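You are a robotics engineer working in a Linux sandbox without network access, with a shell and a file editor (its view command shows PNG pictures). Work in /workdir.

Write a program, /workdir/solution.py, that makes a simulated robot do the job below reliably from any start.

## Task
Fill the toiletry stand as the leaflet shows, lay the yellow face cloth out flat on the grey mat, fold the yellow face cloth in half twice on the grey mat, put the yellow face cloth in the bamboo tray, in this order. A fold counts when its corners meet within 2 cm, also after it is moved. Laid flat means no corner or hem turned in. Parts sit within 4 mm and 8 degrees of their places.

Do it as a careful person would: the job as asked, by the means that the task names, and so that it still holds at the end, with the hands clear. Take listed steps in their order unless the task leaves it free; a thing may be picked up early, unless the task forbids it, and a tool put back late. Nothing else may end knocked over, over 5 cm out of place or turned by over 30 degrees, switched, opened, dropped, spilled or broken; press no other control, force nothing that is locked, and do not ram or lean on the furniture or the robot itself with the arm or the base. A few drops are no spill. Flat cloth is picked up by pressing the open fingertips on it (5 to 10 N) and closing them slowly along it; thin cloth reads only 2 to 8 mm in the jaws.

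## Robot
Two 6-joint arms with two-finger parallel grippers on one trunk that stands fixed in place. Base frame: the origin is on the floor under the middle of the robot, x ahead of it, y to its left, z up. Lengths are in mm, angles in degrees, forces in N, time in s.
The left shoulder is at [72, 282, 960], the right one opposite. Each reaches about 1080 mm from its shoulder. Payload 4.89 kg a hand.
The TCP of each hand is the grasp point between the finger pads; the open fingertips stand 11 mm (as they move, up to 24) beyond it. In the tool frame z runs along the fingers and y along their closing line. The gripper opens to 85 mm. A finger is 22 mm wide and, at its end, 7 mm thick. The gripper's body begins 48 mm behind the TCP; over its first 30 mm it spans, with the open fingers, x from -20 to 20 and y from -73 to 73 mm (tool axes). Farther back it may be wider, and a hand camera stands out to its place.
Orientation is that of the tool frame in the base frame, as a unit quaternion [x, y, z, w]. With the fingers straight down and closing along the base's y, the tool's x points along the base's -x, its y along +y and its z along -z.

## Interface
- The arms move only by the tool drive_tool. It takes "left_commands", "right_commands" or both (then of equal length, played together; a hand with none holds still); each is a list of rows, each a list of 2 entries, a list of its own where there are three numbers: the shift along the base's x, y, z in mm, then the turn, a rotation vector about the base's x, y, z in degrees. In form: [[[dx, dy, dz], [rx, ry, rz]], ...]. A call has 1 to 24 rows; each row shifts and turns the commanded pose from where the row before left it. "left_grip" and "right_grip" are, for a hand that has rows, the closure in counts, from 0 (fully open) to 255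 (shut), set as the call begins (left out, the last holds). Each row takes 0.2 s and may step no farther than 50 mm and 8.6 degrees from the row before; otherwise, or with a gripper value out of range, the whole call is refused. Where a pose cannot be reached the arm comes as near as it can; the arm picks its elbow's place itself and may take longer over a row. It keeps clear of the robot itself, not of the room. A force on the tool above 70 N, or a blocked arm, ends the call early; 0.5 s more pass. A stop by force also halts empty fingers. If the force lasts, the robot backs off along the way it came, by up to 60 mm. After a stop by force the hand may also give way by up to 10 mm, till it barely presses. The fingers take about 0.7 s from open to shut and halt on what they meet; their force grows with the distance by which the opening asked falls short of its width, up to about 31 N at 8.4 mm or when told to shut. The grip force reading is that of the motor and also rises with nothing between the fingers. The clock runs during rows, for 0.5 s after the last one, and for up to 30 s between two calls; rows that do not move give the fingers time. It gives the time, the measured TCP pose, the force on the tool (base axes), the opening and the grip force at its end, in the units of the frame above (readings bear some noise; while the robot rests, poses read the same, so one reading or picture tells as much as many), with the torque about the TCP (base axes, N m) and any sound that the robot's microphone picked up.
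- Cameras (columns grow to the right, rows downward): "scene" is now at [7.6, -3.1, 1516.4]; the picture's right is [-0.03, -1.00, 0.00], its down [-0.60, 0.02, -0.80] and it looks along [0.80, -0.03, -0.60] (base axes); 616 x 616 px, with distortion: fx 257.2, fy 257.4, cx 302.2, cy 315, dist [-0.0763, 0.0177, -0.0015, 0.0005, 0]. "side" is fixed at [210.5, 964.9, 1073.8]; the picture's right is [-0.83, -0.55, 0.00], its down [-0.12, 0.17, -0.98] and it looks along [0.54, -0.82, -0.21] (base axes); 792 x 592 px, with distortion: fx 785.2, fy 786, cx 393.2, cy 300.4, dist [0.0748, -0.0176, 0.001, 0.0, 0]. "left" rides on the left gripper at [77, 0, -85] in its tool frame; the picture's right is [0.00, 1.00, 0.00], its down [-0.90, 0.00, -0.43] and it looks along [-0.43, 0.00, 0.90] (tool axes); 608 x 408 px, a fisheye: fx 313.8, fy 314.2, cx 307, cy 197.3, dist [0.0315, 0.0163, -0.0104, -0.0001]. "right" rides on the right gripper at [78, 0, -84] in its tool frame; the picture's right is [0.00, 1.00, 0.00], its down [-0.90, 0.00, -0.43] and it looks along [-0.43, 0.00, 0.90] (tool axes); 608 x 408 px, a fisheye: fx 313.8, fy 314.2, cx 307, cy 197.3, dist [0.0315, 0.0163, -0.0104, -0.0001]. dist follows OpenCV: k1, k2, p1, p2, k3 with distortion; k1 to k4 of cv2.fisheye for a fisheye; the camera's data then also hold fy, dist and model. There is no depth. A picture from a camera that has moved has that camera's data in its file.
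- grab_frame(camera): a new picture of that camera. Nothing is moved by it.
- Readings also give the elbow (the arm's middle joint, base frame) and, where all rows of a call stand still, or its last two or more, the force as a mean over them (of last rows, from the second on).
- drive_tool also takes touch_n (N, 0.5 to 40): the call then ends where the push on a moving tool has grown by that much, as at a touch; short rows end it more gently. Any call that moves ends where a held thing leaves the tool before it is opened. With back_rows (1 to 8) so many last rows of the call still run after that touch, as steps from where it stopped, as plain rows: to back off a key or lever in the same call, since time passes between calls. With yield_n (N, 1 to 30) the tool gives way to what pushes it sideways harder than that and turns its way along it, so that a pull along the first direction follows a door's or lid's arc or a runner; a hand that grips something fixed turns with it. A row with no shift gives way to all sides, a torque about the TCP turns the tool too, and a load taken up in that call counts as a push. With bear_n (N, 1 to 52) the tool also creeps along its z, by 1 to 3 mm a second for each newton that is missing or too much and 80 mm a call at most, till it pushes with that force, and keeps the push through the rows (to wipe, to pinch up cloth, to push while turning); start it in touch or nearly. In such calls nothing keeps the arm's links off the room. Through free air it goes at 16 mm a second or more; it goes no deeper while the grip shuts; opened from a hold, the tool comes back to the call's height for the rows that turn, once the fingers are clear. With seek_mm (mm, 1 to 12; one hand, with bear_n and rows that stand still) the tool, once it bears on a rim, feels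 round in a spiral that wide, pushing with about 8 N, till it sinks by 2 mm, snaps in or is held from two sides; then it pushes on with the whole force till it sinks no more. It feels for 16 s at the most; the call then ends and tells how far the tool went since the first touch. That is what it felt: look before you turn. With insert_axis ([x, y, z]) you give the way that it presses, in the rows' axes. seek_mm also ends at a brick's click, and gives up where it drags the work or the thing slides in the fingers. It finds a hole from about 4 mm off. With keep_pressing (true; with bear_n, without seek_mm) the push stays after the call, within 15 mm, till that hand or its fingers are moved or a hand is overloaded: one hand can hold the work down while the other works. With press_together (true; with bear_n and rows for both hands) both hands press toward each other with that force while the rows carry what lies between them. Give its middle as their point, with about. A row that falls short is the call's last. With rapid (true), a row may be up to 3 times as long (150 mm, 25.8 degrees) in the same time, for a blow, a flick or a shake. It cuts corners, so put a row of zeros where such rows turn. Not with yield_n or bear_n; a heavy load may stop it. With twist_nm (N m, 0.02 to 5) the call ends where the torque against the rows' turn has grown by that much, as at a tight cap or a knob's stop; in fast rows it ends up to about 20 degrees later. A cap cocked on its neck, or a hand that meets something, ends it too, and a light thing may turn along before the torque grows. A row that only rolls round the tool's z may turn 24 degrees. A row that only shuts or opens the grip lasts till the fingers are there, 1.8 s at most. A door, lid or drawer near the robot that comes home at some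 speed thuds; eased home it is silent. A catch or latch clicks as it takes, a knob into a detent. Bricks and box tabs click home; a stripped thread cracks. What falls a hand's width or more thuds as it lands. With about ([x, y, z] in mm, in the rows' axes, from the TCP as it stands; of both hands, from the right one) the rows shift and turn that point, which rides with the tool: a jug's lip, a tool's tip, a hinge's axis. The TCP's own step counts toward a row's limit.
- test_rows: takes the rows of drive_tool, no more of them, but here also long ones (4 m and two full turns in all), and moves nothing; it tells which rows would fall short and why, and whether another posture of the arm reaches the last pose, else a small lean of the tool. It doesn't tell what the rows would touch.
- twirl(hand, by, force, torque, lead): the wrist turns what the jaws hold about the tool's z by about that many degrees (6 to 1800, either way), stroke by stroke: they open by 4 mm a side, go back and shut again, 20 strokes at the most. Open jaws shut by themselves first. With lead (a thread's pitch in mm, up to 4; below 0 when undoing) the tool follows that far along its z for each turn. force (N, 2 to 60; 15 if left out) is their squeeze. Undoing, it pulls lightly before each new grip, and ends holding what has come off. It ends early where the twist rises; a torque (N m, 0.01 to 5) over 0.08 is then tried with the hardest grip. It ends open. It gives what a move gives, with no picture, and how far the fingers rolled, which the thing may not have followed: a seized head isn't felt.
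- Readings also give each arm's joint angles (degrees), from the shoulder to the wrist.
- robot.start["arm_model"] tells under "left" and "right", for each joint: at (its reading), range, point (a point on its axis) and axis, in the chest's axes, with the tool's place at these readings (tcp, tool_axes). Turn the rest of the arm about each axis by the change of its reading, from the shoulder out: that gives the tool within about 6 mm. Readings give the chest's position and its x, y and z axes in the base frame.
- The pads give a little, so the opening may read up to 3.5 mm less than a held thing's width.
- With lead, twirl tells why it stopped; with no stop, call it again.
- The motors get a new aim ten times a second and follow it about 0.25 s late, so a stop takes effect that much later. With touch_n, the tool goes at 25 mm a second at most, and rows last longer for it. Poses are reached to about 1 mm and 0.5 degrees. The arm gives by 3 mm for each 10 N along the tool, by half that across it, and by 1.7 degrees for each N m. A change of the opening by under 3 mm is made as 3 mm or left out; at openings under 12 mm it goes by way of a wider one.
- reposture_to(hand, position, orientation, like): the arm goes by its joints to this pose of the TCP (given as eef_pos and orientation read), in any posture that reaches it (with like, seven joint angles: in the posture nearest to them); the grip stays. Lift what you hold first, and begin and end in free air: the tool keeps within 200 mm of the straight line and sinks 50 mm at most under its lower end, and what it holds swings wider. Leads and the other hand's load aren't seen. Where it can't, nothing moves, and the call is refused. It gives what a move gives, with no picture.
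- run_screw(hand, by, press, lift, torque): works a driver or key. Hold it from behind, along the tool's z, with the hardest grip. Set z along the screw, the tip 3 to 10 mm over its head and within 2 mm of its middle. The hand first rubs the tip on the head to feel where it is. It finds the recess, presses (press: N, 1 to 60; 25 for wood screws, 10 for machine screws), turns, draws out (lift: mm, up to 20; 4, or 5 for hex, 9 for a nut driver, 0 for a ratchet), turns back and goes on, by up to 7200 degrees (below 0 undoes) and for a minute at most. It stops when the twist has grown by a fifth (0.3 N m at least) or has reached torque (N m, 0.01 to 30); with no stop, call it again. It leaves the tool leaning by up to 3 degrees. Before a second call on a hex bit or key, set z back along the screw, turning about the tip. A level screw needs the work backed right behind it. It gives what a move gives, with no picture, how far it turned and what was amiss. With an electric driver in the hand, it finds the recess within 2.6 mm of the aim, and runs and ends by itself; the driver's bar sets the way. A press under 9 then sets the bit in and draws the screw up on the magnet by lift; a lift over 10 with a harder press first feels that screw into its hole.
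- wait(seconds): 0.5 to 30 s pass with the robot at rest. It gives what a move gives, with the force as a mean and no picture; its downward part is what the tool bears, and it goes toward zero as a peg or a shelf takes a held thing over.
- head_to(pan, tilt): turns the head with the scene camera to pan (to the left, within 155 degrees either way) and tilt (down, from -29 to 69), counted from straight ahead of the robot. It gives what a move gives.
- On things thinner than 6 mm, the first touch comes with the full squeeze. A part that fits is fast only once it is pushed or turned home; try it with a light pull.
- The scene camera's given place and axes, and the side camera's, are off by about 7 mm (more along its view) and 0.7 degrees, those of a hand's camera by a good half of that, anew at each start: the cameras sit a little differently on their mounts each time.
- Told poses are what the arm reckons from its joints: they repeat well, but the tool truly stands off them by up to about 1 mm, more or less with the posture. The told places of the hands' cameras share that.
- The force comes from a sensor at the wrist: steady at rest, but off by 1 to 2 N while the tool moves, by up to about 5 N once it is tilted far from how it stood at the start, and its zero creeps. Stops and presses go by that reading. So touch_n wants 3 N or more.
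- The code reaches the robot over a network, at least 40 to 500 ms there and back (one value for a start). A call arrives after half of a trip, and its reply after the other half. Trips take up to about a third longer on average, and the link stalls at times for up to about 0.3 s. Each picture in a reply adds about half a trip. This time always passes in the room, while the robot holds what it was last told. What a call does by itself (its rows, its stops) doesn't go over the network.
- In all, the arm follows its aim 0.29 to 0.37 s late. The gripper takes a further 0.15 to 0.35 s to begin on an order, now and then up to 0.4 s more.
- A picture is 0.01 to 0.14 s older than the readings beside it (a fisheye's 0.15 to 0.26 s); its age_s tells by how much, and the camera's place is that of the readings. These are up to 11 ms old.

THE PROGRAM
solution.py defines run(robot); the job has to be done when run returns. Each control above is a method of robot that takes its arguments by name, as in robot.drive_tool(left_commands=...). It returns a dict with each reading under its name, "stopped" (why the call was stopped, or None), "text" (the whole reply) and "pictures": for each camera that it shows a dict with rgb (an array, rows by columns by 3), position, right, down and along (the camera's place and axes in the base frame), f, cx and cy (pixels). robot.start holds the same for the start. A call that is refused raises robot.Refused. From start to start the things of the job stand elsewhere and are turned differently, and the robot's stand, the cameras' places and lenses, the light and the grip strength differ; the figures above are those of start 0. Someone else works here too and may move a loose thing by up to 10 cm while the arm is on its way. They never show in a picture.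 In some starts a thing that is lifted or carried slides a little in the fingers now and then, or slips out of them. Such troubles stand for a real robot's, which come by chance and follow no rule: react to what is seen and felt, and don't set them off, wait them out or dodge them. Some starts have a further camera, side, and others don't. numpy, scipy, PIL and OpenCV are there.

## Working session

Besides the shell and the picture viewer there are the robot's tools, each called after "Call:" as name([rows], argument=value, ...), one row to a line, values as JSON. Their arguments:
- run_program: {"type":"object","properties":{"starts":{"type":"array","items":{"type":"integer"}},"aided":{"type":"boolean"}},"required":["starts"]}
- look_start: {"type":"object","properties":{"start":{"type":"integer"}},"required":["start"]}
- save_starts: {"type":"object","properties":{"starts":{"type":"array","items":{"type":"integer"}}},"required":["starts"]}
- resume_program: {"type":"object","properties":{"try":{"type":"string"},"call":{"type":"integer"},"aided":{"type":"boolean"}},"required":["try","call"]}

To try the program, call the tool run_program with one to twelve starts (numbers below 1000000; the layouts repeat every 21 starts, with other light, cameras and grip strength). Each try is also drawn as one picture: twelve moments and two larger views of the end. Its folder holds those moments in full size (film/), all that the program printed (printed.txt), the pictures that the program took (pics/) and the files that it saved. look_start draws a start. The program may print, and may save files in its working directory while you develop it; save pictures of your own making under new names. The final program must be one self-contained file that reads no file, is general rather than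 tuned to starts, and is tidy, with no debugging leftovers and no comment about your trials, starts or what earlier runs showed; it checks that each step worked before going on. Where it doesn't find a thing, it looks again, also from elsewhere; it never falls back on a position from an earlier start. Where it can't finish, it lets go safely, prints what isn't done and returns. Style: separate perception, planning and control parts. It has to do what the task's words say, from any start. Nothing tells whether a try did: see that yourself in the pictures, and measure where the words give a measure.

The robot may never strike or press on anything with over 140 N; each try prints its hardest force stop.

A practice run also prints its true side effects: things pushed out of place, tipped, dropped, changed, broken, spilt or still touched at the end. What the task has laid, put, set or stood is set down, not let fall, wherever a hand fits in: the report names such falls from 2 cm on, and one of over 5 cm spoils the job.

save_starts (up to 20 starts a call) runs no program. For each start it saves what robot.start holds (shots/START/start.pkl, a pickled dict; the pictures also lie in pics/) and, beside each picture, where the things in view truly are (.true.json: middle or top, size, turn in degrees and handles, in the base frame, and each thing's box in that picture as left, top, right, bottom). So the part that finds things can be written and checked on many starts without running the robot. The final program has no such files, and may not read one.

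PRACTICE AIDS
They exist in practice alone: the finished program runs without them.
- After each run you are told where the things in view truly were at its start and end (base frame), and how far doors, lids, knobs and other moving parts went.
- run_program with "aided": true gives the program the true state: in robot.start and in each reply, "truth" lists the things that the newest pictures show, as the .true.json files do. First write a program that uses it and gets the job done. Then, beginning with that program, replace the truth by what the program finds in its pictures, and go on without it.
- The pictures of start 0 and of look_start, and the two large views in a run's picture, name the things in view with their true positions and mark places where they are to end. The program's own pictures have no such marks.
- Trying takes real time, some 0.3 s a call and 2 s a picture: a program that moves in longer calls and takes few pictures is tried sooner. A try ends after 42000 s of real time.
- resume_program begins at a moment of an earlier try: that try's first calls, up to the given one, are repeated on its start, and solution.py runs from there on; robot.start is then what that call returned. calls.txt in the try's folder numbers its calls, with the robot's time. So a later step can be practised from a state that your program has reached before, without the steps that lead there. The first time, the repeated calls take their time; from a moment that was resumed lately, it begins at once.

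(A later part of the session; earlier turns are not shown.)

```bash
cd /workdir/dev/src; cat 10_base* 15_things* 20_view*
```

```text
"""Fill the toiletry stand, then spread the face cloth, fold it twice and put it in the tray.

Lengths are in mm, angles in degrees and forces in N, all in the robot's base frame.
The parts of this file: geometry, what is known of the things, perception, planning, control, the job.
"""
from dataclasses import dataclass, replace
from functools import cached_property
from itertools import chain, combinations, product

import cv2
import numpy as np
from scipy.ndimage import gaussian_filter1d, map_coordinates, minimum_filter1d
from scipy.optimize import least_squares
from scipy.spatial.transform import Rotation


class Trouble(Exception):
    """The job cannot go on."""


# ======================================================================================================
# Geometry
# ======================================================================================================

HANDS = ("left", "right")
SIDE = {"left": 1, "right": -1}
OTHER = {"left": "right", "right": "left"}
FINGERS_DOWN = Rotation.from_quat([0, 1, 0, 0])
UP = np.array([0.0, 0.0, 1.0])
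SQUARE_NORMALS = np.array([[1, 0], [0, 1], [-1, 0], [0, -1]])
norm = np.linalg.norm


def unit(vector):
    vector = np.asarray(vector, float)
    return vector / np.maximum(norm(vector, axis=-1, keepdims=True), 1e-9)


def heading(angle):
    angle = np.radians(angle)
    return np.stack([np.cos(angle), np.sin(angle)], -1)


def bearing(vector):
    return float(np.degrees(np.arctan2(vector[1], vector[0])))


def wrap(angle, period=360.0):
    return (angle + period / 2) % period - period / 2


def cross(a, b):
    return a[..., 0] * b[..., 1] - a[..., 1] * b[..., 0]


def left_of(vector):
    return np.stack([-vector[..., 1], vector[..., 0]], -1)


def at_height(xy, z):
    """Points of the plan, lifted to a height."""
    xy = np.asarray(xy, float)[..., :2]
    return np.concatenate([xy, np.broadcast_to(z, xy.shape[:-1])[..., None]], -1)


def line_through(points):
    middle = points.mean(0)
    return middle, np.linalg.svd(points - middle, full_matrices=False)[2][0]


def crossing(line, other):
    (point, direction), (other_point, other_direction) = line, other
    return point + direction * cross(other_point - point, other_direction) / cross(direction, other_direction)


def tilting(lean):
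    return Rotation.from_rotvec([lean[1], -lean[0], 0], degrees=True)


class Pose:
    """A hand's TCP. From fingers down and closing along y, it turns by yaw and then leans:
    the lean is a vector in the plan that says where the fingers point and by how many degrees."""

    def __init__(self, pos, yaw=0.0, lean=(0.0, 0.0)):
        self.pos, self.yaw, self.lean = np.array(pos, float), float(yaw), np.array(lean, float)

    @classmethod
    def from_reading(cls, pos, quaternion, yaw_near):
        rotation = Rotation.from_quat(quaternion)
        along = rotation.as_matrix()[:, 2]
        lean = unit(along[:2]) * np.degrees(np.arccos(np.clip(-along[2], -1, 1)))
        yaw = (tilting(lean).inv() * rotation * FINGERS_DOWN.inv()).as_rotvec(degrees=True)[2]
        return cls(pos, yaw_near + wrap(yaw - yaw_near), lean)

    @cached_property
    def rotation(self):
        return tilting(self.lean) * Rotation.from_euler("z", self.yaw, degrees=True) * FINGERS_DOWN

    @cached_property
    def axes(self):
        return self.rotation.as_matrix()

    def to_base(self, points):
        return self.pos + np.asarray(points, float) @ self.axes.T

    def to_tool(self, points):
        return (np.asarray(points, float) - self.pos) @ self.axes

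    def moved(self, shift):
        return Pose(self.pos + shift, self.yaw, self.lean)

    def up(self, rise):
        return self.moved([0, 0, rise])

    def at(self, pos):
        return Pose(pos, self.yaw, self.lean)

    def turned(self, turn):
        return Pose.from_reading(self.pos, (turn * self.rotation).as_quat(), self.yaw)

    def toward(self, other, share):
        return Pose(self.pos + share * (other.pos - self.pos), self.yaw + share * (other.yaw - self.yaw),
                    self.lean + share * (other.lean - self.lean))


@dataclass(frozen=True)
class Rect:
    """A level rectangle: its middle, the bearing of its length, its length and width, its height."""
    centre: np.ndarray
    yaw: float
    size: np.ndarray
    z: float

    @property
    def axes(self):
        return heading(np.array([self.yaw, self.yaw + 90]))

    def to_base(self, local):
        return self.centre + np.asarray(local, float) @ self.axes

    def to_local(self, points):
        return (np.asarray(points, float)[..., :2] - self.centre) @ self.axes.T

    def outside_by(self, points):
        """How far points lie beyond the nearest side; negative inside."""
        return (np.abs(self.to_local(points)) - self.size / 2).max(-1)

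    @property
    def corners(self):
        return self.to_base(np.array([[1, 1], [-1, 1], [-1, -1], [1, -1]]) * self.size / 2)

    def rim(self, count, share=0.9):
        """Points along the four sides, and the outward normals there."""
        run = np.linspace(-share, share, count)[:, None]
        normals = np.repeat(SQUARE_NORMALS, count, axis=0)
        points = (normals + np.tile(run, (4, 1)) * left_of(normals)) * self.size / 2
        return self.to_base(points), normals @ self.axes


def enclosing_rect(points, z, yaw_near=0.0):
    """The smallest rectangle round the points, with its first axis within 45 degrees of yaw_near."""
    centre, size, yaw = cv2.minAreaRect(np.asarray(points, np.float32))
    if abs(wrap(yaw - yaw_near, 180)) > 45:
        size = size[::-1]
    return Rect(np.array(centre), yaw_near + wrap(yaw - yaw_near, 90), np.array(size), z)


# ------------------------------------------------------------------------------------------------------
# The arms and hands
# ------------------------------------------------------------------------------------------------------

ARM_BASE = {hand: np.array([60.0, 420.0 * SIDE[hand], 960.0]) for hand in HANDS}
TOOL_LENGTH, WRIST_OFFSET, WRIST_LINK, LONGEST_SPAN = 242.0, 134.0, 100.0, 810.0
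FULL_OPENING = 85.0
CAMERA_PLACE = (77.0, 0.0, -85.0)
YAW_RANGE = 155.0


def wrist_span(hand, pose):
    """The distance from shoulder to wrist that a pose needs."""
    along = pose.axes[:, 2]
    wrist = pose.pos - TOOL_LENGTH * along - ARM_BASE[hand]
    offset = np.degrees(np.arcsin(min(1.0, WRIST_OFFSET / norm(wrist[:2]))))
    outward = heading(bearing(wrist) + SIDE[hand] * offset)
    wrist = wrist - WRIST_LINK * unit(np.cross(along, at_height(left_of(outward), 0)))
    return float(np.hypot(wrist[:2] @ outward, wrist[2]))


def outward_from(hand, point):
    return unit(np.asarray(point)[:2] - ARM_BASE[hand][:2])


def yaw_is_possible(hand, point, yaw):
    return abs(yaw - bearing(outward_from(hand, point))) <= YAW_RANGE


def within_reach(hand, pose):
    """The pose, leaning away from the robot by as much more as the arm needs to get there."""
    if wrist_span(hand, pose) <= LONGEST_SPAN:
        return pose
    outward, low, high = outward_from(hand, pose.pos), 0.0, 50.0
    for _ in range(9):
        middle = (low + high) / 2
        if wrist_span(hand, Pose(pose.pos, pose.yaw, pose.lean + middle * outward)) <= LONGEST_SPAN:
            high = middle
        else:
            low = middle
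    return Pose(pose.pos, pose.yaw, pose.lean + high * outward)


def tip_length(opening):
    """How far the fingertips stand beyond the TCP."""
    return float(np.interp(opening, [0, 30, 50, 70, FULL_OPENING], [24, 23.5, 21, 16.5, 11]))


# ======================================================================================================
# What is known of the things
# ======================================================================================================

USUAL_TABLE_HEIGHT = 740.0   # where the survey begins; it measures the true height
MAT_THICKNESS = 3.0
STAND_SIZE, STAND_HEIGHT, HOLE_DEPTH = np.array([318.0, 72.0]), 22.0, 16.0
TRAY_SIZE, TRAY_HEIGHT, TRAY_FLOOR, TRAY_WALL = np.array([195.0, 195.0]), 26.0, 6.0, 7.0
CLOTH_SIDE, CLOTH_THICKNESS = 283.0, 5.0

# Log red/green, log blue/green and log lightness, each counted from the table's.
COLOURS = {"table": (0.0, 0.0, -0.1), "mat": (-0.08, 0.16, -0.6), "walnut": (0.38, -0.33, -1.15),
           "bamboo": (0.16, -0.33, -0.3), "blue": (-0.35, 0.42, -1.0), "orange": (0.45, -0.65, -0.55),
           "purple": (0.24, 0.62, -0.65), "green": (-0.46, -0.40, -0.7), "white": (-0.04, 0.12, -0.15),
           "pink": (0.25, 0.17, -0.2)}
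COLOUR_WEIGHTS = np.array([1, 1, 0.2])
CLOTH_YELLOWNESS = 0.48


@dataclass(frozen=True)
class Part:
    """A round part of the toiletry set."""
    name: str
    colour: str
    profile: tuple     # (height, radius) pairs of the coloured body
    hole: float        # its place along the stand, from the middle toward the mug's end
    seat: float        # how high its foot is above the table when it is in its place
    sinks: float       # how deep it then sits in its hole
    tip_height: float  # how high above its foot the fingertips take it
    cap: tuple = ()    # (height, radius) pairs of a white cap

    @property
    def radius(self):
        return max(radius for _, radius in self.profile)

    @property
    def height(self):
        return max(height for height, _ in self.profile + self.cap)


SEAT = STAND_HEIGHT - HOLE_DEPTH
BOTTLE, CAP = ((0, 14), (3, 15), (59, 15), (63.3, 13.5), (69.7, 9.5)), ((69.7, 9.5), (84.5, 9.4))
MUG = Part("mug", "blue", ((0, 25), (6, 25.3), (75.3, 25.3)), 121.5, SEAT, HOLE_DEPTH, 22)
LOTION = Part("lotion bottle", "orange", BOTTLE, 59.5, SEAT, HOLE_DEPTH, 22, CAP)
SHOWER_GEL = Part("shower gel bottle", "purple", BOTTLE, 5.5, SEAT, HOLE_DEPTH, 22, CAP)
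SHAMPOO = Part("shampoo bottle", "green", BOTTLE, -48.5, SEAT, HOLE_DEPTH, 22, CAP)
DISH = Part("soap dish", "white", ((0, 21), (20, 21.5), (20, 29), (33, 29)), -114.5, SEAT, HOLE_DEPTH, 19)
SOAP = Part("soap", "pink", ((0, 22), (17, 22.5), (21, 19.5)), DISH.hole, SEAT + 25.5, 7.5, 7)
LEAFLET_ORDER = (MUG, LOTION, SHOWER_GEL, SHAMPOO, DISH, SOAP)
STAND_PARTS = LEAFLET_ORDER[:-1]


@dataclass(frozen=True)
class Body:
    """A part somewhere in the room: the middle of its foot, the way its axis points, and how much of
    its height is hidden in a hole."""
    part: Part
    foot: np.ndarray
    axis: np.ndarray
    hidden: float = 0.0

    @property
    def solids(self):
        """Points on the coloured body and, if there is one, on the cap."""
        across = unit(np.cross(self.axis, [0.6, 0.8, 0.1]))
        ring = heading(np.arange(0, 360, 12)) @ [across, np.cross(self.axis, across)]
        return [np.concatenate([self.foot + max(height, self.hidden) * self.axis + radius * ring
                                for height, radius in profile])
                for profile in (self.part.profile, self.part.cap) if profile]

    @property
    def middle(self):
        return self.foot + self.axis * self.part.height / 2

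    @property
    def top(self):
        return max(solid[:, 2].max() for solid in self.solids)

    @property
    def tilt(self):
        return float(np.degrees(np.arccos(np.clip(self.axis[2], -1, 1))))

    def moved(self, shift):
        return replace(self, foot=self.foot + shift)

    def carried(self, old, new):
        """Where it is after the hand that holds it went from one pose to another."""
        return Body(self.part, new.to_base(old.to_tool(self.foot)), new.axes @ old.axes.T @ self.axis)

    def distance_to(self, points):
        along = (points - self.middle) @ self.axis
        across = norm(points - self.middle - along[:, None] * self.axis, axis=1)
        return np.hypot(np.maximum(across - self.part.radius, 0), np.maximum(np.abs(along) - self.part.height / 2, 0))


def standing(part, xy, z):
    return Body(part, at_height(xy, z), UP)


def seated(part, stand):
    """The part in its place in the stand."""
    foot = at_height(stand.to_base([part.hole, 0]), stand.z - STAND_HEIGHT + part.seat)
    return Body(part, foot, UP, max(0.0, STAND_HEIGHT - part.seat))


# ======================================================================================================
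# Perception
# ======================================================================================================

MOUNT_SPREAD = np.array([10, 10, 10, 1, 1, 1, 0.5, 0.5])


class View:
    """A picture of a hand's fisheye camera, and what it takes to relate its pixels to the room.

    mount corrects the camera's told place and axes: three shifts and three turns in its own axes, then the
    arm's tilt about the base's x and y. white is the table's colour as this camera sees it, and mat is the
    grey mat once that is found."""

    def __init__(self, picture, hand_pose, opening, mount, white, mat):
        self.picture, self.hand_pose, self.opening = picture, hand_pose, opening
        self.white, self.mat = white, mat
        self.rgb = cv2.GaussianBlur(picture["rgb"].astype(np.float32), (0, 0), 0.7)
        self.focal = np.array([picture["f"], picture["fy"]])
        self.centre = np.array([picture["cx"], picture["cy"]])
        self._likenesses = {}
        self.remount(mount)

    def remount(self, mount):
        told = Rotation.from_matrix(np.transpose([self.picture[axis] for axis in ("right", "down", "along")]))
        self.origin = self.picture["position"] + told.apply(mount[:3])
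        turn, tilt = Rotation.from_rotvec([mount[3:6], [*mount[6:], 0]], degrees=True)
        self.axes = (tilt * told * turn).as_matrix()

    def _distortion(self, angle):
        return np.polyval([*self.picture["dist"][3::-1], 1], angle * angle)

    def project(self, points):
        local = (np.asarray(points, float) - self.origin) @ self.axes
        angle = np.minimum(np.arctan2(norm(local[..., :2], axis=-1), local[..., 2]), 1.4)
        return self.centre + self.focal * unit(local[..., :2]) * (angle * self._distortion(angle))[..., None]

    def rays(self, pixels):
        offset = (np.asarray(pixels, float) - self.centre) / self.focal
        angle = radius = norm(offset, axis=-1)
        for _ in range(6):
            angle = radius / self._distortion(angle)
        return at_height(unit(offset) * np.sin(angle)[..., None], np.cos(angle)) @ self.axes.T

    def to_plane(self, pixels, z):
        rays = self.rays(pixels)
        return self.origin[:2] + rays[..., :2] * ((z - self.origin[2]) / np.minimum(rays[..., 2], -0.05))[..., None]

    def sample(self, image, points):
        return pick(image, self.project(points))

    def scale_at(self, point):
        """Pixels to the millimetre at a point."""
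        return self.focal[0] / norm(point - self.origin)

    def shadow_of(self, solids, margin):
        """The pixels that convex solids, each given by its corners, cover."""
        mask = np.zeros(self.rgb.shape[:2], np.uint8)
        for points in solids:
            cv2.fillConvexPoly(mask, cv2.convexHull(np.round(self.project(points)).astype(np.int32)), 1)
        return cv2.dilate(mask, disc(margin)) > 0

    @cached_property
    def clear(self):
        """1 where the picture shows the room, 0 where the hand is in the way."""
        half, tip = self.opening / 2, tip_length(self.opening)
        boxes = [((-12, 12), (half, half + 8), (tip - 40, tip)),
                 ((-13, 13), (half + 3, half + 15), (tip - 58, tip - 24)),
                 ((-18, 18), (min(half, 20) + 10, half * 0.4 + 56), (-80, tip - 53)),
                 ((-20, 20), (0, 40), (-90, -56))]
        solids = [self.hand_pose.to_base(np.array(list(product(*box))) * [1, side, 1])
                  for box in boxes for side in (1, -1)]
        clear = ~self.shadow_of(solids, 5)
        clear[:2] = clear[-2:] = clear[:, :2] = clear[:, -2:] = False
        return clear.astype(np.float32)

    @cached_property
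    def lightness(self):
        return self.rgb.mean(-1)

    @cached_property
    def colour(self):
        """Each pixel's colour, in the terms of COLOURS."""
        tone = np.log((self.rgb + 6) / self.white)
        shade = np.log(self.lightness / np.percentile(self.lightness, 85) + 0.01)
        colour = np.dstack([tone[..., 0] - tone[..., 1], tone[..., 2] - tone[..., 1], shade])
        return (colour * COLOUR_WEIGHTS).astype(np.float32)

    def likeness(self, name):
        """From 0 to 1 for each pixel, and over 0.5 where this colour is nearer than any other known one."""
        if name not in self._likenesses:
            likeness = np.ones_like(self.lightness)
            for other, rival in COLOURS.items():
                if other != name:
                    apart = np.subtract(COLOURS[name], rival) * COLOUR_WEIGHTS
                    toward = (apart / (apart @ apart)).astype(np.float32)
                    nearness = self.colour @ toward - np.float32(rival * COLOUR_WEIGHTS @ toward)
                    if (name, other) == ("white", "mat"):  # off the mat, that grey is white in the shade
                        nearness[~self.shadow_of([at_height(self.mat.rim(8, 1.0)[0], self.mat.z)], 2)] = 1
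                    likeness = np.minimum(likeness, nearness)
            self._likenesses[name] = np.maximum(likeness, 0)
        return self._likenesses[name]

    @cached_property
    def yellowness(self):
        red, green, blue = np.moveaxis(self.rgb, -1, 0)
        return (np.minimum(red, green) - blue) / (np.maximum(red, green) + 10)

    def clear_of(self, bodies):
        return self.clear * ~self.shadow_of([solid for body in bodies for solid in body.solids], 3)

    def level_edges(self, image, clear, points, normals, z, reach):
        """edges_between, across edges that lie in a level plane."""
        starts, ends = (self.project(at_height(points + way * reach * normals, z)) for way in (-1, 1))
        return edges_between(image, clear, starts, ends)


class Plan:
    """A square piece of a level plane as a view shows it: an image whose columns run along x, rows along y."""

    def __init__(self, view, centre, half, z, pitch=1.0):
        self.view, self.pitch, self.corner = view, pitch, np.asarray(centre, float)[:2] - half
        run = np.arange(0, 2 * half, pitch)
        self.points = np.dstack(np.meshgrid(run, run)) + self.corner
        self.pixels = view.project(at_height(self.points, z)).astype(np.float32)

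    def of(self, image):
        return cv2.remap(np.asarray(image, np.float32), self.pixels, None, cv2.INTER_LINEAR)

    def outlines(self, mask):
        """The outlines of the mask's patches, counter-clockwise, the largest first."""
        found, _ = cv2.findContours(mask.astype(np.uint8), cv2.RETR_EXTERNAL, cv2.CHAIN_APPROX_NONE)
        found = [c if cv2.contourArea(c, True) > 0 else c[::-1] for c in found]
        return [c[:, 0] * self.pitch + self.corner for c in sorted(found, key=cv2.contourArea, reverse=True)]


def pick(image, pixels):
    return map_coordinates(image, [pixels[..., 1], pixels[..., 0]], order=1, cval=0.0, output=np.float32)


def edges_between(image, clear, starts, ends):
    """The pixel on each line from start to end where the image falls most steeply (an RGB image: where its
    colour changes most), and the size of that step: NaN where the place is hidden."""
    run = np.linspace(0, 1, 33)
    probes = starts[:, None] + run[:, None] * (ends - starts)[:, None]
    layers = np.array([pick(layer, probes) for layer in np.moveaxis(np.atleast_3d(image), -1, 0)])
    slopes = np.gradient(gaussian_filter1d(layers, 1.0, axis=2), axis=2)
    if len(layers) == 1:
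        step = np.maximum(-slopes[0], 0)
    else:
        red, green, blue = slopes / (layers.mean(2, keepdims=True) + 6)
        step = norm(np.dstack([red - green, blue - green, (red + green + blue) / 3]) * COLOUR_WEIGHTS, axis=2)
    step *= np.abs(np.arange(len(run)) - step.argmax(1)[:, None]) <= 8
    weight = np.maximum(step - 0.5 * step.max(1, keepdims=True), 0) + 1e-9
    share = weight @ run / weight.sum(1)
    size = np.where(pick(clear, probes).min(1) > 0.5, step.sum(1) * (np.abs(share - 0.5) < 0.43), np.nan)
    return starts + share[:, None] * (ends - starts), size


def hull_of(points):
    """The corners of the convex hull, and the outward normal of the side that begins at each."""
    corners = points[cv2.convexHull(points.astype(np.float32), returnPoints=False)[:, 0]]
    return corners, -left_of(unit(np.roll(corners, -1, 0) - corners))


def along_hull(points, count):
    """Evenly spaced points on the convex hull, and the outward normals there."""
    corners, normals = hull_of(points)
    sides = np.roll(corners, -1, 0) - corners
    ends = np.cumsum(norm(sides, axis=1))
    run = (np.arange(count) + 0.5) / count * ends[-1]
    side = np.searchsorted(ends, run)
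    return corners[side] + sides[side] - unit(sides[side]) * (ends[side] - run)[:, None], normals[side]


def beyond_hull(points, probes):
    """How far the probes lie outside the points' convex hull; negative inside."""
    corners, normals = hull_of(points)
    return (probes @ normals.T - (corners * normals).sum(1)).max(1)


def disc(radius):
    return cv2.getStructuringElement(cv2.MORPH_ELLIPSE, (2 * radius + 1, 2 * radius + 1))


def opened(mask, radius):
    return cv2.morphologyEx(mask.astype(np.uint8), cv2.MORPH_OPEN, disc(radius))


def area_of(outline):
    return cv2.contourArea(np.asarray(outline, np.float32))


# ------------------------------------------------------------------------------------------------------
# The mat, which also serves to calibrate the cameras
# ------------------------------------------------------------------------------------------------------

def find_mat(view):
    """The mat as the most rectangular dark grey patch of about its size, or None."""
    z = USUAL_TABLE_HEIGHT + MAT_THICKNESS
    plan = Plan(view, view.to_plane(view.centre, z), 600, z, pitch=3.0)
    lightness, usable = plan.of(view.lightness), (plan.of(view.clear) > 0.5) & (plan.of(view.yellowness) < 0.12)
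    bright = np.percentile(view.lightness, 90)
    best, best_fill = None, 0.9
    for level in np.arange(0.4, 0.85, 0.05):
        for outline in plan.outlines(opened(usable & (lightness < level * bright), 2))[:5]:
            rect = enclosing_rect(outline, z)
            if 290 < rect.size.min() and rect.size.max() < 430 and area_of(outline) / rect.size.prod() > best_fill:
                best, best_fill = rect, area_of(outline) / rect.size.prod()
    return best


def calibrate(views, mat):
    """Fit the mat and the cameras' mounts to the mat's edges, seen from many sides.
    views holds a list of views for each hand. Gives the mat and the mounts."""
    def unpack(values):
        return Rect(values[:2], values[2], values[3:5], values[5]), dict(zip(HANDS, np.split(values[6:], 2)))

    def misfit(values, seen):
        rect, mounts = unpack(values)
        errors = [mount / MOUNT_SPREAD for mount in mounts.values()]
        for hand, view, pixels in seen:
            view.remount(mounts[hand])
            errors.append(rect.outside_by(view.to_plane(pixels, rect.z)) * 300 / (view.origin[2] - rect.z))
        return np.concatenate(errors)

    values = np.concatenate([mat.centre, [mat.yaw], mat.size, [mat.z], np.zeros(2 * len(MOUNT_SPREAD))])
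    for reach in (18, 8, 4, 4):
        mat, mounts = unpack(values)
        seen = []
        for hand in HANDS:
            for view in views[hand]:
                view.remount(mounts[hand])
                pixels, fall = view.level_edges(-view.lightness, view.clear, *mat.rim(30), mat.z, reach)
                seen.append((hand, view, pixels[fall > 20]))
        values = least_squares(misfit, values, args=(seen,), loss="cauchy", f_scale=reach / 8, x_scale="jac").x
    return unpack(values)


def table_colour(views, mat):
    """The table's colour just beside the mat."""
    points, normals = mat.rim(30)
    points = at_height(points + 12 * normals, mat.z - MAT_THICKNESS)
    colours = np.concatenate([
        np.stack([view.sample(view.rgb[..., i], points) for i in range(3)], -1)[view.sample(view.clear, points) > 0.5]
        for view in views]) + 6
    return np.median(colours / colours[:, 1:2], axis=0)


@dataclass(frozen=True)
class Edge:
    """The table's near edge: a point on it, and the direction from there into the table."""
    point: np.ndarray
    inward: np.ndarray

    def overhang(self, points):
        return (self.point - np.asarray(points, float)[..., :2]) @ self.inward


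def find_table_edge(views, mat):
    """The line in front of the mat along which the table's colour ends."""
    z, points = mat.z - MAT_THICKNESS, []
    run = np.arange(6.0, 150.0)
    probes = mat.to_base(np.dstack(np.meshgrid(-mat.size[0] / 2 - run, np.linspace(-0.5, 0.5, 25) * mat.size[1])))
    for view in views:
        colours = np.stack([view.sample(layer, at_height(probes, z)) for layer in np.moveaxis(view.colour, -1, 0)], -1)
        change = norm(gaussian_filter1d(colours, 1.0, axis=1) - colours[:, :4].mean(1, keepdims=True), axis=2)
        ends = np.arange(len(probes)), (change > 0.06).argmax(1)
        visible = np.minimum.accumulate(view.sample(view.clear, at_height(probes, z)), axis=1) > 0.5
        points.extend(probes[ends][visible[ends] & (ends[1] > 0)])
    if len(points) < len(probes):
        raise Trouble("the table's edge is not to be seen")
    local = mat.to_local(points)
    line = least_squares(lambda line: np.polyval(line, local[:, 1]) - local[:, 0], [0, np.median(local[:, 0])],
                         loss="cauchy", f_scale=1.5).x
    return Edge(mat.to_base([line[1], 0]), unit([1, -line[0]]) @ mat.axes)
```

```bash
cd /workdir/dev/src; cat 24_cloth* 26_judge* 32_plan_cloth*
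```

```text
# ------------------------------------------------------------------------------------------------------
# The cloth
# ------------------------------------------------------------------------------------------------------

@dataclass(frozen=True)
class Tip:
    """A pointed place of the cloth's outline: the point, where its two edges would meet, and their directions."""
    index: int
    pos: np.ndarray
    apex: np.ndarray
    edges: np.ndarray

    @property
    def angle(self):
        return (bearing(self.edges[0]) - bearing(self.edges[1])) % 360

    @property
    def inward(self):
        return unit(self.edges.sum(0))

    @property
    def flaw(self):
        """How unlike a true corner of the cloth it is: under 1 for most of those, over 2 for most folds."""
        return abs(self.angle - 90) / 25 + norm(self.apex - self.pos) / 6


class Cloth:
    """The cloth's outline from above, counter-clockwise with a point every millimetre, and which of
    its points are true edges rather than the border of the picture or of the hand."""

    def __init__(self, outline, seen, z):
        self.outline, self.seen, self.z = outline, seen, z
        self.centre = outline.mean(0)

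    @property
    def is_whole(self):
        return bool(self.seen.mean() > 0.98)

    def depth_at(self, point):
        """How far a point lies inside the outline."""
        return cv2.pointPolygonTest(self.outline.astype(np.float32), tuple(map(float, point)), True)

    def stretch(self, first, last):
        """The outline from one index on to another."""
        return self.outline[np.arange(first, first + (last - first) % len(self.outline) + 1) % len(self.outline)]

    @cached_property
    def tips(self):
        before, after = (np.roll(self.outline, shift, 0) - self.outline for shift in (22, -22))
        angles = np.degrees(np.arctan2(cross(after, before), (before * after).sum(1))) % 360
        peaks = (angles < 150) & (angles == minimum_filter1d(angles, 31, mode="wrap"))
        tips = []
        for i in np.flatnonzero(peaks & minimum_filter1d(self.seen, 41, mode="wrap")):
            lines = [line_through(self.stretch(i - 39, i - 8)), line_through(self.stretch(i + 8, i + 39))]
            edges = np.array([direction * np.sign(direction @ (middle - self.outline[i])) for middle, direction in lines])
            if 20 < (bearing(edges[0]) - bearing(edges[1])) % 360 < 150:
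                apex, near = crossing(*lines), self.stretch(i - 15, i + 15)
                tips.append(Tip(int(i), near[norm(near - apex, axis=1).argmin()], apex, edges))
        return tips

    def bow(self, tip, other):
        """How far the outline strays from the straight line between two tips, on its straighter way round."""
        return min(float(np.abs(cross(self.stretch(a.index, b.index) - a.pos, unit(b.pos - a.pos))).max())
                   for a, b in ((tip, other), (other, tip)))

    @cached_property
    def corners(self):
        """The four-sided figure that fits the outline: far left, near left, near right, far right."""
        rect = enclosing_rect(self.outline, 0.0)
        corners = []
        for signs in ((1, 1), (-1, 1), (-1, -1), (1, -1)):
            local = rect.to_local(self.outline) / rect.size * signs
            halves = [(local[:, axis] > 0) & (np.abs(local[:, 1 - axis] - 0.22) < 0.17) for axis in (0, 1)]
            if min(half.sum() for half in halves) < 10:
                return rect.corners
            corners.append(crossing(*(line_through(self.outline[half]) for half in halves)))
        return np.array(corners)

    def corners_from(self, direction):
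        """The figure's corners, counter-clockwise from the one that lies farthest in a direction."""
        return np.roll(self.corners, -np.argmax(self.corners @ direction), 0)

    @property
    def sides(self):
        """The lengths of the figure's sides: left, near, right, far."""
        return norm(self.corners - np.roll(self.corners, -1, 0), axis=1)

    @property
    def size(self):
        """The figure's depth (from near to far) and width."""
        return self.sides.reshape(2, 2).mean(0)

    @property
    def bluntness(self):
        """How far the outline stays from the figure's corners, at the worst."""
        return float(norm(self.corners[:, None] - self.outline, axis=2).min(1).max())

    @property
    def waviness(self):
        """How far the outline strays from the figure's sides, at the worst."""
        return float(np.abs(beyond_hull(self.corners, self.outline)).max())


def find_cloth(view, z):
    """The cloth, taken to lie at a height, or None."""
    plan = Plan(view, view.to_plane(view.centre, z), 480, z)
    clear = plan.of(view.clear) > 0.99
    outlines = plan.outlines(opened(clear & (plan.of(view.yellowness) > CLOTH_YELLOWNESS), 1))
    if not outlines or area_of(outlines[0]) < (CLOTH_SIDE / 4) ** 2:
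        return None
    ring = gaussian_filter1d(outlines[0], 1.0, axis=0, mode="wrap")
    ring = np.vstack([ring, ring[:1]])
    run = np.concatenate([[0], np.cumsum(norm(np.diff(ring, axis=0), axis=1))])
    outline = np.stack([np.interp(np.arange(run[-1]), run, ring[:, axis]) for axis in (0, 1)], -1)
    inland = cv2.erode(clear.astype(np.float32), disc(4), borderValue=0)
    return Cloth(outline, pick(inland, outline - plan.corner) > 0.5, z)


def judge_flat(cloth, mat):
    """Whether the cloth lies on the mat with no corner or hem turned in."""
    return bool(cloth.is_whole and np.abs(cloth.sides - CLOTH_SIDE - 2).max() < 9 and cloth.bluntness < 9
                and cloth.waviness < 10 and mat.outside_by(cloth.corners).max() < 0)


def judge_folded(cloth, layers_deep, layers_wide):
    """Whether the outline is that of the cloth folded so often each way, with its corners together."""
    excess = cloth.size - CLOTH_SIDE / np.array([layers_deep, layers_wide])
    return bool(cloth.is_whole and -18 < excess.min() and excess.max() < 20 and cloth.bluntness < 22
                and cloth.waviness < 18)


def judge_unmoved(view, cloth):
    """Whether the cloth under the hand still has its outline where it was."""
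    outward = -left_of(unit(np.roll(cloth.outline, -8, 0) - np.roll(cloth.outline, 8, 0)))
    inside, outside = (at_height(cloth.outline + way * 12 * outward, cloth.z) for way in (-1, 1))
    near = norm(cloth.outline - view.hand_pose.pos[:2], axis=1) < 90
    visible = near & cloth.seen & (view.sample(view.clear, inside) > 0.9) & (view.sample(view.clear, outside) > 0.9)
    wrong = view.sample(view.yellowness, inside) < view.sample(view.yellowness, outside) + 0.15
    return bool((wrong & visible).sum() < 20 + 0.5 * visible.sum())


# ------------------------------------------------------------------------------------------------------
# Spreading, folding and carrying the cloth
# ------------------------------------------------------------------------------------------------------

SHUT_TIPS = 23.0
FROM_SIDE, FROM_HEM = 16.0, 20.0    # where a corner is pinched
OVERHANG = 38.0                     # how far the folded cloth's corner is pushed over the table's edge


@dataclass(frozen=True)
class Pinch:
    """Poses just over the cloth for one hand or both and how wide the fingers begin; then the openings by
    which they gather the cloth, and how the hands advance with each of these."""
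    poses: dict
    opening: float = 42.0
    gathering: tuple = (16.0,)
    advance: tuple = (0.0, 0.0, 0.0)


@dataclass(frozen=True)
class Surroundings:
    """The mat, the table's edge, and what the hands have to keep clear of."""
    mat: Rect
    edge: Edge
    bodies: list
    boxes: list

    def allows(self, hand, pose, opening):
        fingertips = pose.to_base([[0, side * opening / 2, SHUT_TIPS] for side in (1, -1)])
        return (self.edge.overhang(fingertips).max() < -10 and yaw_is_possible(hand, pose.pos, pose.yaw)
                and wrist_span(hand, pose) <= LONGEST_SPAN + 1
                and all(clearance(pose, share * opening, self.bodies, self.boxes) > 0 for share in (1, 0.5, 0)))


def tips_of(pose):
    return pose.to_base([0, 0, SHUT_TIPS])


def tips_at(hand, xy, z, yaw, lean=(0.0, 0.0)):
    """A pose within reach that has the shut fingertips at a point."""
    tips = at_height(xy, z)
    pose = Pose(tips, yaw, lean)
    pose = within_reach(hand, pose.moved(tips - tips_of(pose)))
    return pose.moved(tips - tips_of(pose))


def level_pinch(hand, xy, z, yaw):
    """Like tips_at, with both fingertips at one height if leaning sideways gives enough reach."""
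    sideways = heading(yaw) * np.sign(heading(yaw) @ outward_from(hand, xy))
    for lean in range(0, 21, 2):
        pose = tips_at(hand, xy, z, yaw, lean * sideways)
        if np.allclose(pose.lean, lean * sideways):
            return pose
    return tips_at(hand, xy, z, yaw)


def slant_of(pose):
    """By how many degrees the closing line is off the level."""
    return float(np.degrees(np.arcsin(abs(pose.axes[2, 1]))))


def plan_tip_pinch(hand, tip, around, liked_yaw):
    """A pinch at a tip: across one of its hems if it looks like a true corner, else along its middle; or None."""
    grips = [(tip.pos + FROM_HEM * tip.inward, tip.inward)]
    if tip.flaw < 1.1:
        grips = [(tip.apex + FROM_SIDE * along + FROM_HEM * across, across) for along, across in (tip.edges, tip.edges[::-1])]
    poses = [level_pinch(hand, place, around.mat.z + 11, yaw)
             for place, across in grips for yaw in yaws_closing_along(across, liked_yaw)]
    poses = [pose for pose in poses if around.allows(hand, pose, Pinch.opening)]
    if not poses:
        return None
    return Pinch({hand: min(poses, key=lambda pose: abs(pose.yaw - liked_yaw) + 15 * slant_of(pose))})


def plan_first_tip(cloth, around, shunned):
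    """The tip by which the right hand is to lift the cloth, and its pinch; or None."""
    def cost(tip):
        return tip.flaw + norm(tip.pos - around.mat.centre) / 150 + 2 * sum(norm(tip.pos - at) < 55 for at in shunned)

    for tip in sorted(cloth.tips, key=cost):
        pinch = plan_tip_pinch("right", tip, around, 0)
        if pinch:
            return tip, pinch
    return None


def plan_middle_pinch(cloth, around):
    """A pinch of either hand well inside the cloth, to fetch it from where its tips cannot be had; or None."""
    places = sorted(((cloth.centre + point) / 2 for point in cloth.outline[::40]), key=lambda xy: norm(xy - around.mat.centre))
    for place, yaw in product([cloth.centre] + places, (0, 45, -45, 90)):
        hand = "left" if place[1] > 0 else "right"
        pose = level_pinch(hand, place, around.mat.z + 11, yaw)
        if cloth.depth_at(place) > Pinch.opening / 2 and around.allows(hand, pose, Pinch.opening):
            return Pinch({hand: pose})
    return None


def plan_unfurling(pose, tip, mat):
    """The right hand's way to let the cloth hang from one tip, and its way to lay it across the mat."""
    start, way, top = tips_of(pose)[:2], heading(-105), mat.centre + [-10, 120]
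    yaw = pose.yaw + wrap(bearing(way) - bearing(-tip.inward))
    if not yaw_is_possible("right", top, yaw):
        yaw = wrap(yaw, 180)
    hanging = [tips_at("right", start + share * (top - start), mat.z + height, pose.yaw + share * (yaw - pose.yaw))
               for share, height in ((0.05, 240), (0.3, 400), (1, 384))]
    laying = [tips_at("right", top + run * way, mat.z + height, yaw) for run, height in ((90, 254), (230, 114), (350, 54))]
    return hanging, laying


def plan_second_tip(cloth, held, around):
    """A pinch of the left hand at the side of a cloth that the right hand holds at one end, or None."""
    if not cloth.tips:
        return None
    tail = max(cloth.tips, key=lambda tip: norm(tip.pos - held))
    sides = [tip for tip in cloth.tips if tip is not tail and 0.7 < norm(tip.pos - held) / CLOTH_SIDE < 1.23]
    for tip in sorted(sides, key=lambda tip: 15 * tip.flaw - abs(cross(unit(tail.pos - held), tip.pos - held))):
        pinch = plan_tip_pinch("left", tip, around, 150 if tip.pos[0] > around.mat.centre[0] else 0)
        if pinch:
            return pinch
    return None


def plan_hem_pinch(left, right, inward, around):
    """A pinch across a hem by both hands, at the corners that end it; or None."""
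    along, poses = unit(left - right), {}
    for hand, corner in (("left", left), ("right", right)):
        place = corner - SIDE[hand] * FROM_SIDE * along + FROM_HEM * inward
        options = [level_pinch(hand, place, around.mat.z + 9, yaw) for yaw in yaws_closing_along(inward, 90)]
        poses[hand] = next((pose for pose in options if around.allows(hand, pose, Pinch.opening)), None)
    return Pinch(poses) if all(poses.values()) else None


def plan_corner_pair(cloth, around, shunned):
    """A pinch at the two tips that most likely are neighbouring corners, or None."""
    options = []
    for pair in combinations(cloth.tips, 2):
        left, right = sorted(pair, key=lambda tip: -tip.pos[1])
        span, skew = norm(left.apex - right.apex), abs(bearing(left.apex - right.apex) - 90)
        inward = left_of(unit(left.apex - right.apex))
        inward *= np.sign(inward @ (left.inward + right.inward))
        cost = (left.flaw + right.flaw + abs(span - CLOTH_SIDE) / 25 + cloth.bow(left, right) / 15 + 0.5 * inward[0]
                + 1.2 * sum(norm(tip.pos - at) < 55 for tip in pair for at in shunned))
        pinch = cost < 6 and skew < 55 and plan_hem_pinch(left.apex, right.apex, inward, around)
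        if pinch:
            options.append((cost + skew / 60 + sum(map(slant_of, pinch.poses.values())) / 15, pinch))
    return min(options, key=lambda option: option[0])[1] if options else None


def plan_close_look(corner, inward, z):
    """A hand's pose that has its camera straight over a corner of the cloth."""
    pose = Pose(at_height(corner, z + 170), bearing(inward), -10 * inward)
    return pose.moved(pose.pos - pose.to_base(CAMERA_PLACE))


def plan_stretching(poses, mat, away):
    """The ways of both hands, as far apart as they are, to let the cloth hang and to lay it on the mat:
    away from the robot, or toward it."""
    left, right = (tips_of(poses[hand])[:2] for hand in HANDS)
    span, turn, start = norm(left - right), wrap(90 - bearing(left - right)), mat.to_local((left + right) / 2)

    def way(stations):
        return {hand: [tips_at(hand, mat.to_base([x, y]) + SIDE[hand] * span / 2 * heading(90 - turn * (1 - share)),
                               mat.z + height, np.clip(poses[hand].yaw + share * turn, -135, 135))
                       for x, y, height, share in stations] for hand in HANDS}

    if away:
        hanging = [(*start, 90, 0), (*(start + [-120, 0]) / 2, 220, 0.5), (-150, 0, 310, 1), (-202, 0, 294, 1)]
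        laying = [(-202, 0, 244, 1), (-132, 0, 224, 1), (48, 0, 64, 1), (98, 0, 21, 1), (113, 0, 16, 1)]
    else:
        hanging = [(*start, 94, 0), (*(start + [-60, 0]) / 2, 214, 0.5), (-80, -30, 344, 1), (105, -45, 344, 1)]
        laying = [(95, -45, 294, 1), (5, -40, 204, 1), (-100, -15, 74, 1), (-130, 0, 28, 1)]
    return way(hanging), way(laying)


def fold_way(hand, pose, goal, z, arc):
    """A hand's way from where it pinched to a goal. The arc gives the share of the way, the fingertips' height
    over z and how far the fingers point back toward the crease."""
    start = tips_of(pose)[:2]
    return [tips_at(hand, start + share * (goal - start), z + height, pose.yaw, lean * unit(start - goal))
            for share, height, lean in arc]


def plan_first_fold(cloth, around):
    """The pinch of the far corners, and both hands' ways that lay them on the near ones; or None.
    They go a little to the right, since the second fold takes the inner layer farther than the outer one."""
    far_left, near_left, near_right, far_right = cloth.corners
    inward = unit(near_left + near_right - far_left - far_right)
    pinch = plan_hem_pinch(far_left, far_right, inward, around)
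    if pinch is None:
        return None
    leftward = unit(near_left - near_right)
    goals = {"left": near_left - 57 * inward - (FROM_SIDE + 6) * leftward,
             "right": near_right - 60 * inward + (FROM_SIDE - 12) * leftward}
    arc = ((0.05, 29, 0), (0.2, 69, 0), (0.5, 99, 10), (0.8, 76, 25), (0.95, 44, 30), (1, 26, 30))
    return pinch, {hand: fold_way(hand, pinch.poses[hand], goals[hand], around.mat.z, arc) for hand in HANDS}


def plan_second_fold(cloth, around):
    """The left hand's pinch of both layers at the left end, and its way that lays it on the right end; or None.
    The hand advances as it closes, so that the inner finger stays put and does not drag the upper layer."""
    far_left, near_left, near_right, far_right = cloth.corners
    start, end = 0.65 * near_left + 0.35 * far_left, 0.65 * near_right + 0.35 * far_right
    way = unit(end - start)
    pose = tips_at("left", start + 19 * way, around.mat.z + 11, yaws_closing_along(way, 0)[0], 9 * way)
    if not around.allows("left", pose, 50):
        return None
    arc = ((0.16, 30, -6), (0.2, 70, 0), (0.5, 105, 10), (0.8, 80, 24), (0.95, 45, 30), (1, 21, 30))
    return (Pinch({"left": pose}, 50, (38.7, 27.3, 16), at_height(7.3 * way, 0)),
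            {"left": fold_way("left", pose, end - 38.5 * way + 3 * left_of(way), around.mat.z, arc)})


def plan_push(quarter, around):
    """The right hand's way, with the open fingertips behind the first crease, that pushes and turns the folded
    cloth till its loose corner points over the table's edge. The corners begin with that one.
    The fingers lean over the crease, so that it cannot roll up along them."""
    edge, mat, middle = around.edge, around.mat, quarter.mean(0)
    crease = (quarter[1] + quarter[2]) / 2
    turn = wrap(bearing(edge.inward) - bearing(middle - quarter[0]))
    ahead = bearing(-left_of(quarter[2] - quarter[1]))
    run = min(0.0, edge.overhang(middle) + norm(middle - quarter[0]) - OVERHANG)
    way = heading(np.clip(wrap(ahead + turn * 0.65 - bearing(edge.inward)), -50, 50) + bearing(edge.inward))
    shift = run * way / (way @ edge.inward)
    poses = []
    for share, gap in ((0, 25), (0, 6), (0.25, 6), (0.5, 6), (0.75, 6), (1, 6)):
        yaw = ahead + share * turn
        pose = tips_at("right", middle + share * shift + (norm(crease - middle) + gap) * heading(yaw), mat.z + 7, yaw,
                       22 * heading(yaw))
        poses.append(pose.moved((SHUT_TIPS - tip_length(FULL_OPENING)) * pose.axes[:, 2]))
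    return poses


def plan_edge_grip(quarter, around):
    """The right hand's pose with one finger under the loose corner and one over it; None unless it overhangs enough."""
    corner, inward = quarter[0], unit(quarter[2] - quarter[0])
    overhang = around.edge.overhang(corner)
    if overhang < OVERHANG - 7:
        return None
    place = corner + min(40, overhang + 2) * inward + 5 * left_of(inward)
    return tips_at("right", place, around.mat.z + 6, yaws_closing_along(inward, -90)[0], 60 * inward)


def plan_carry(grip, tray, mat):
    """The right hand's way to lift the folded cloth by a corner, and its way to lay it along the tray's diagonal."""
    start, inward, length = tips_of(grip)[:2], unit(grip.lean), 170.0
    lifting = [tips_at("right", start + run * inward, mat.z + height, grip.yaw, grip.lean)
               for run, height in ((3, 39), (25, 90), (76, 158), (94, length + 55))]
    turn = wrap(tray.yaw + 25 - bearing(inward), 90) + 20
    inward, floor = heading(bearing(inward) + turn), tray.z - TRAY_HEIGHT + TRAY_FLOOR
    middle = tray.centre + 7 * left_of(inward)
    laying = [tips_at("right", middle + run * inward, floor + height, grip.yaw + turn, lean * inward)
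              for run, height, lean in ((65, length + 55, 60), (65, 156, 60), (35, 128, 60), (-7, 82, 60),
                                        (-43, 41, 50), (-55, 24, 40))]
    return {"right": lifting}, {"right": laying}
```

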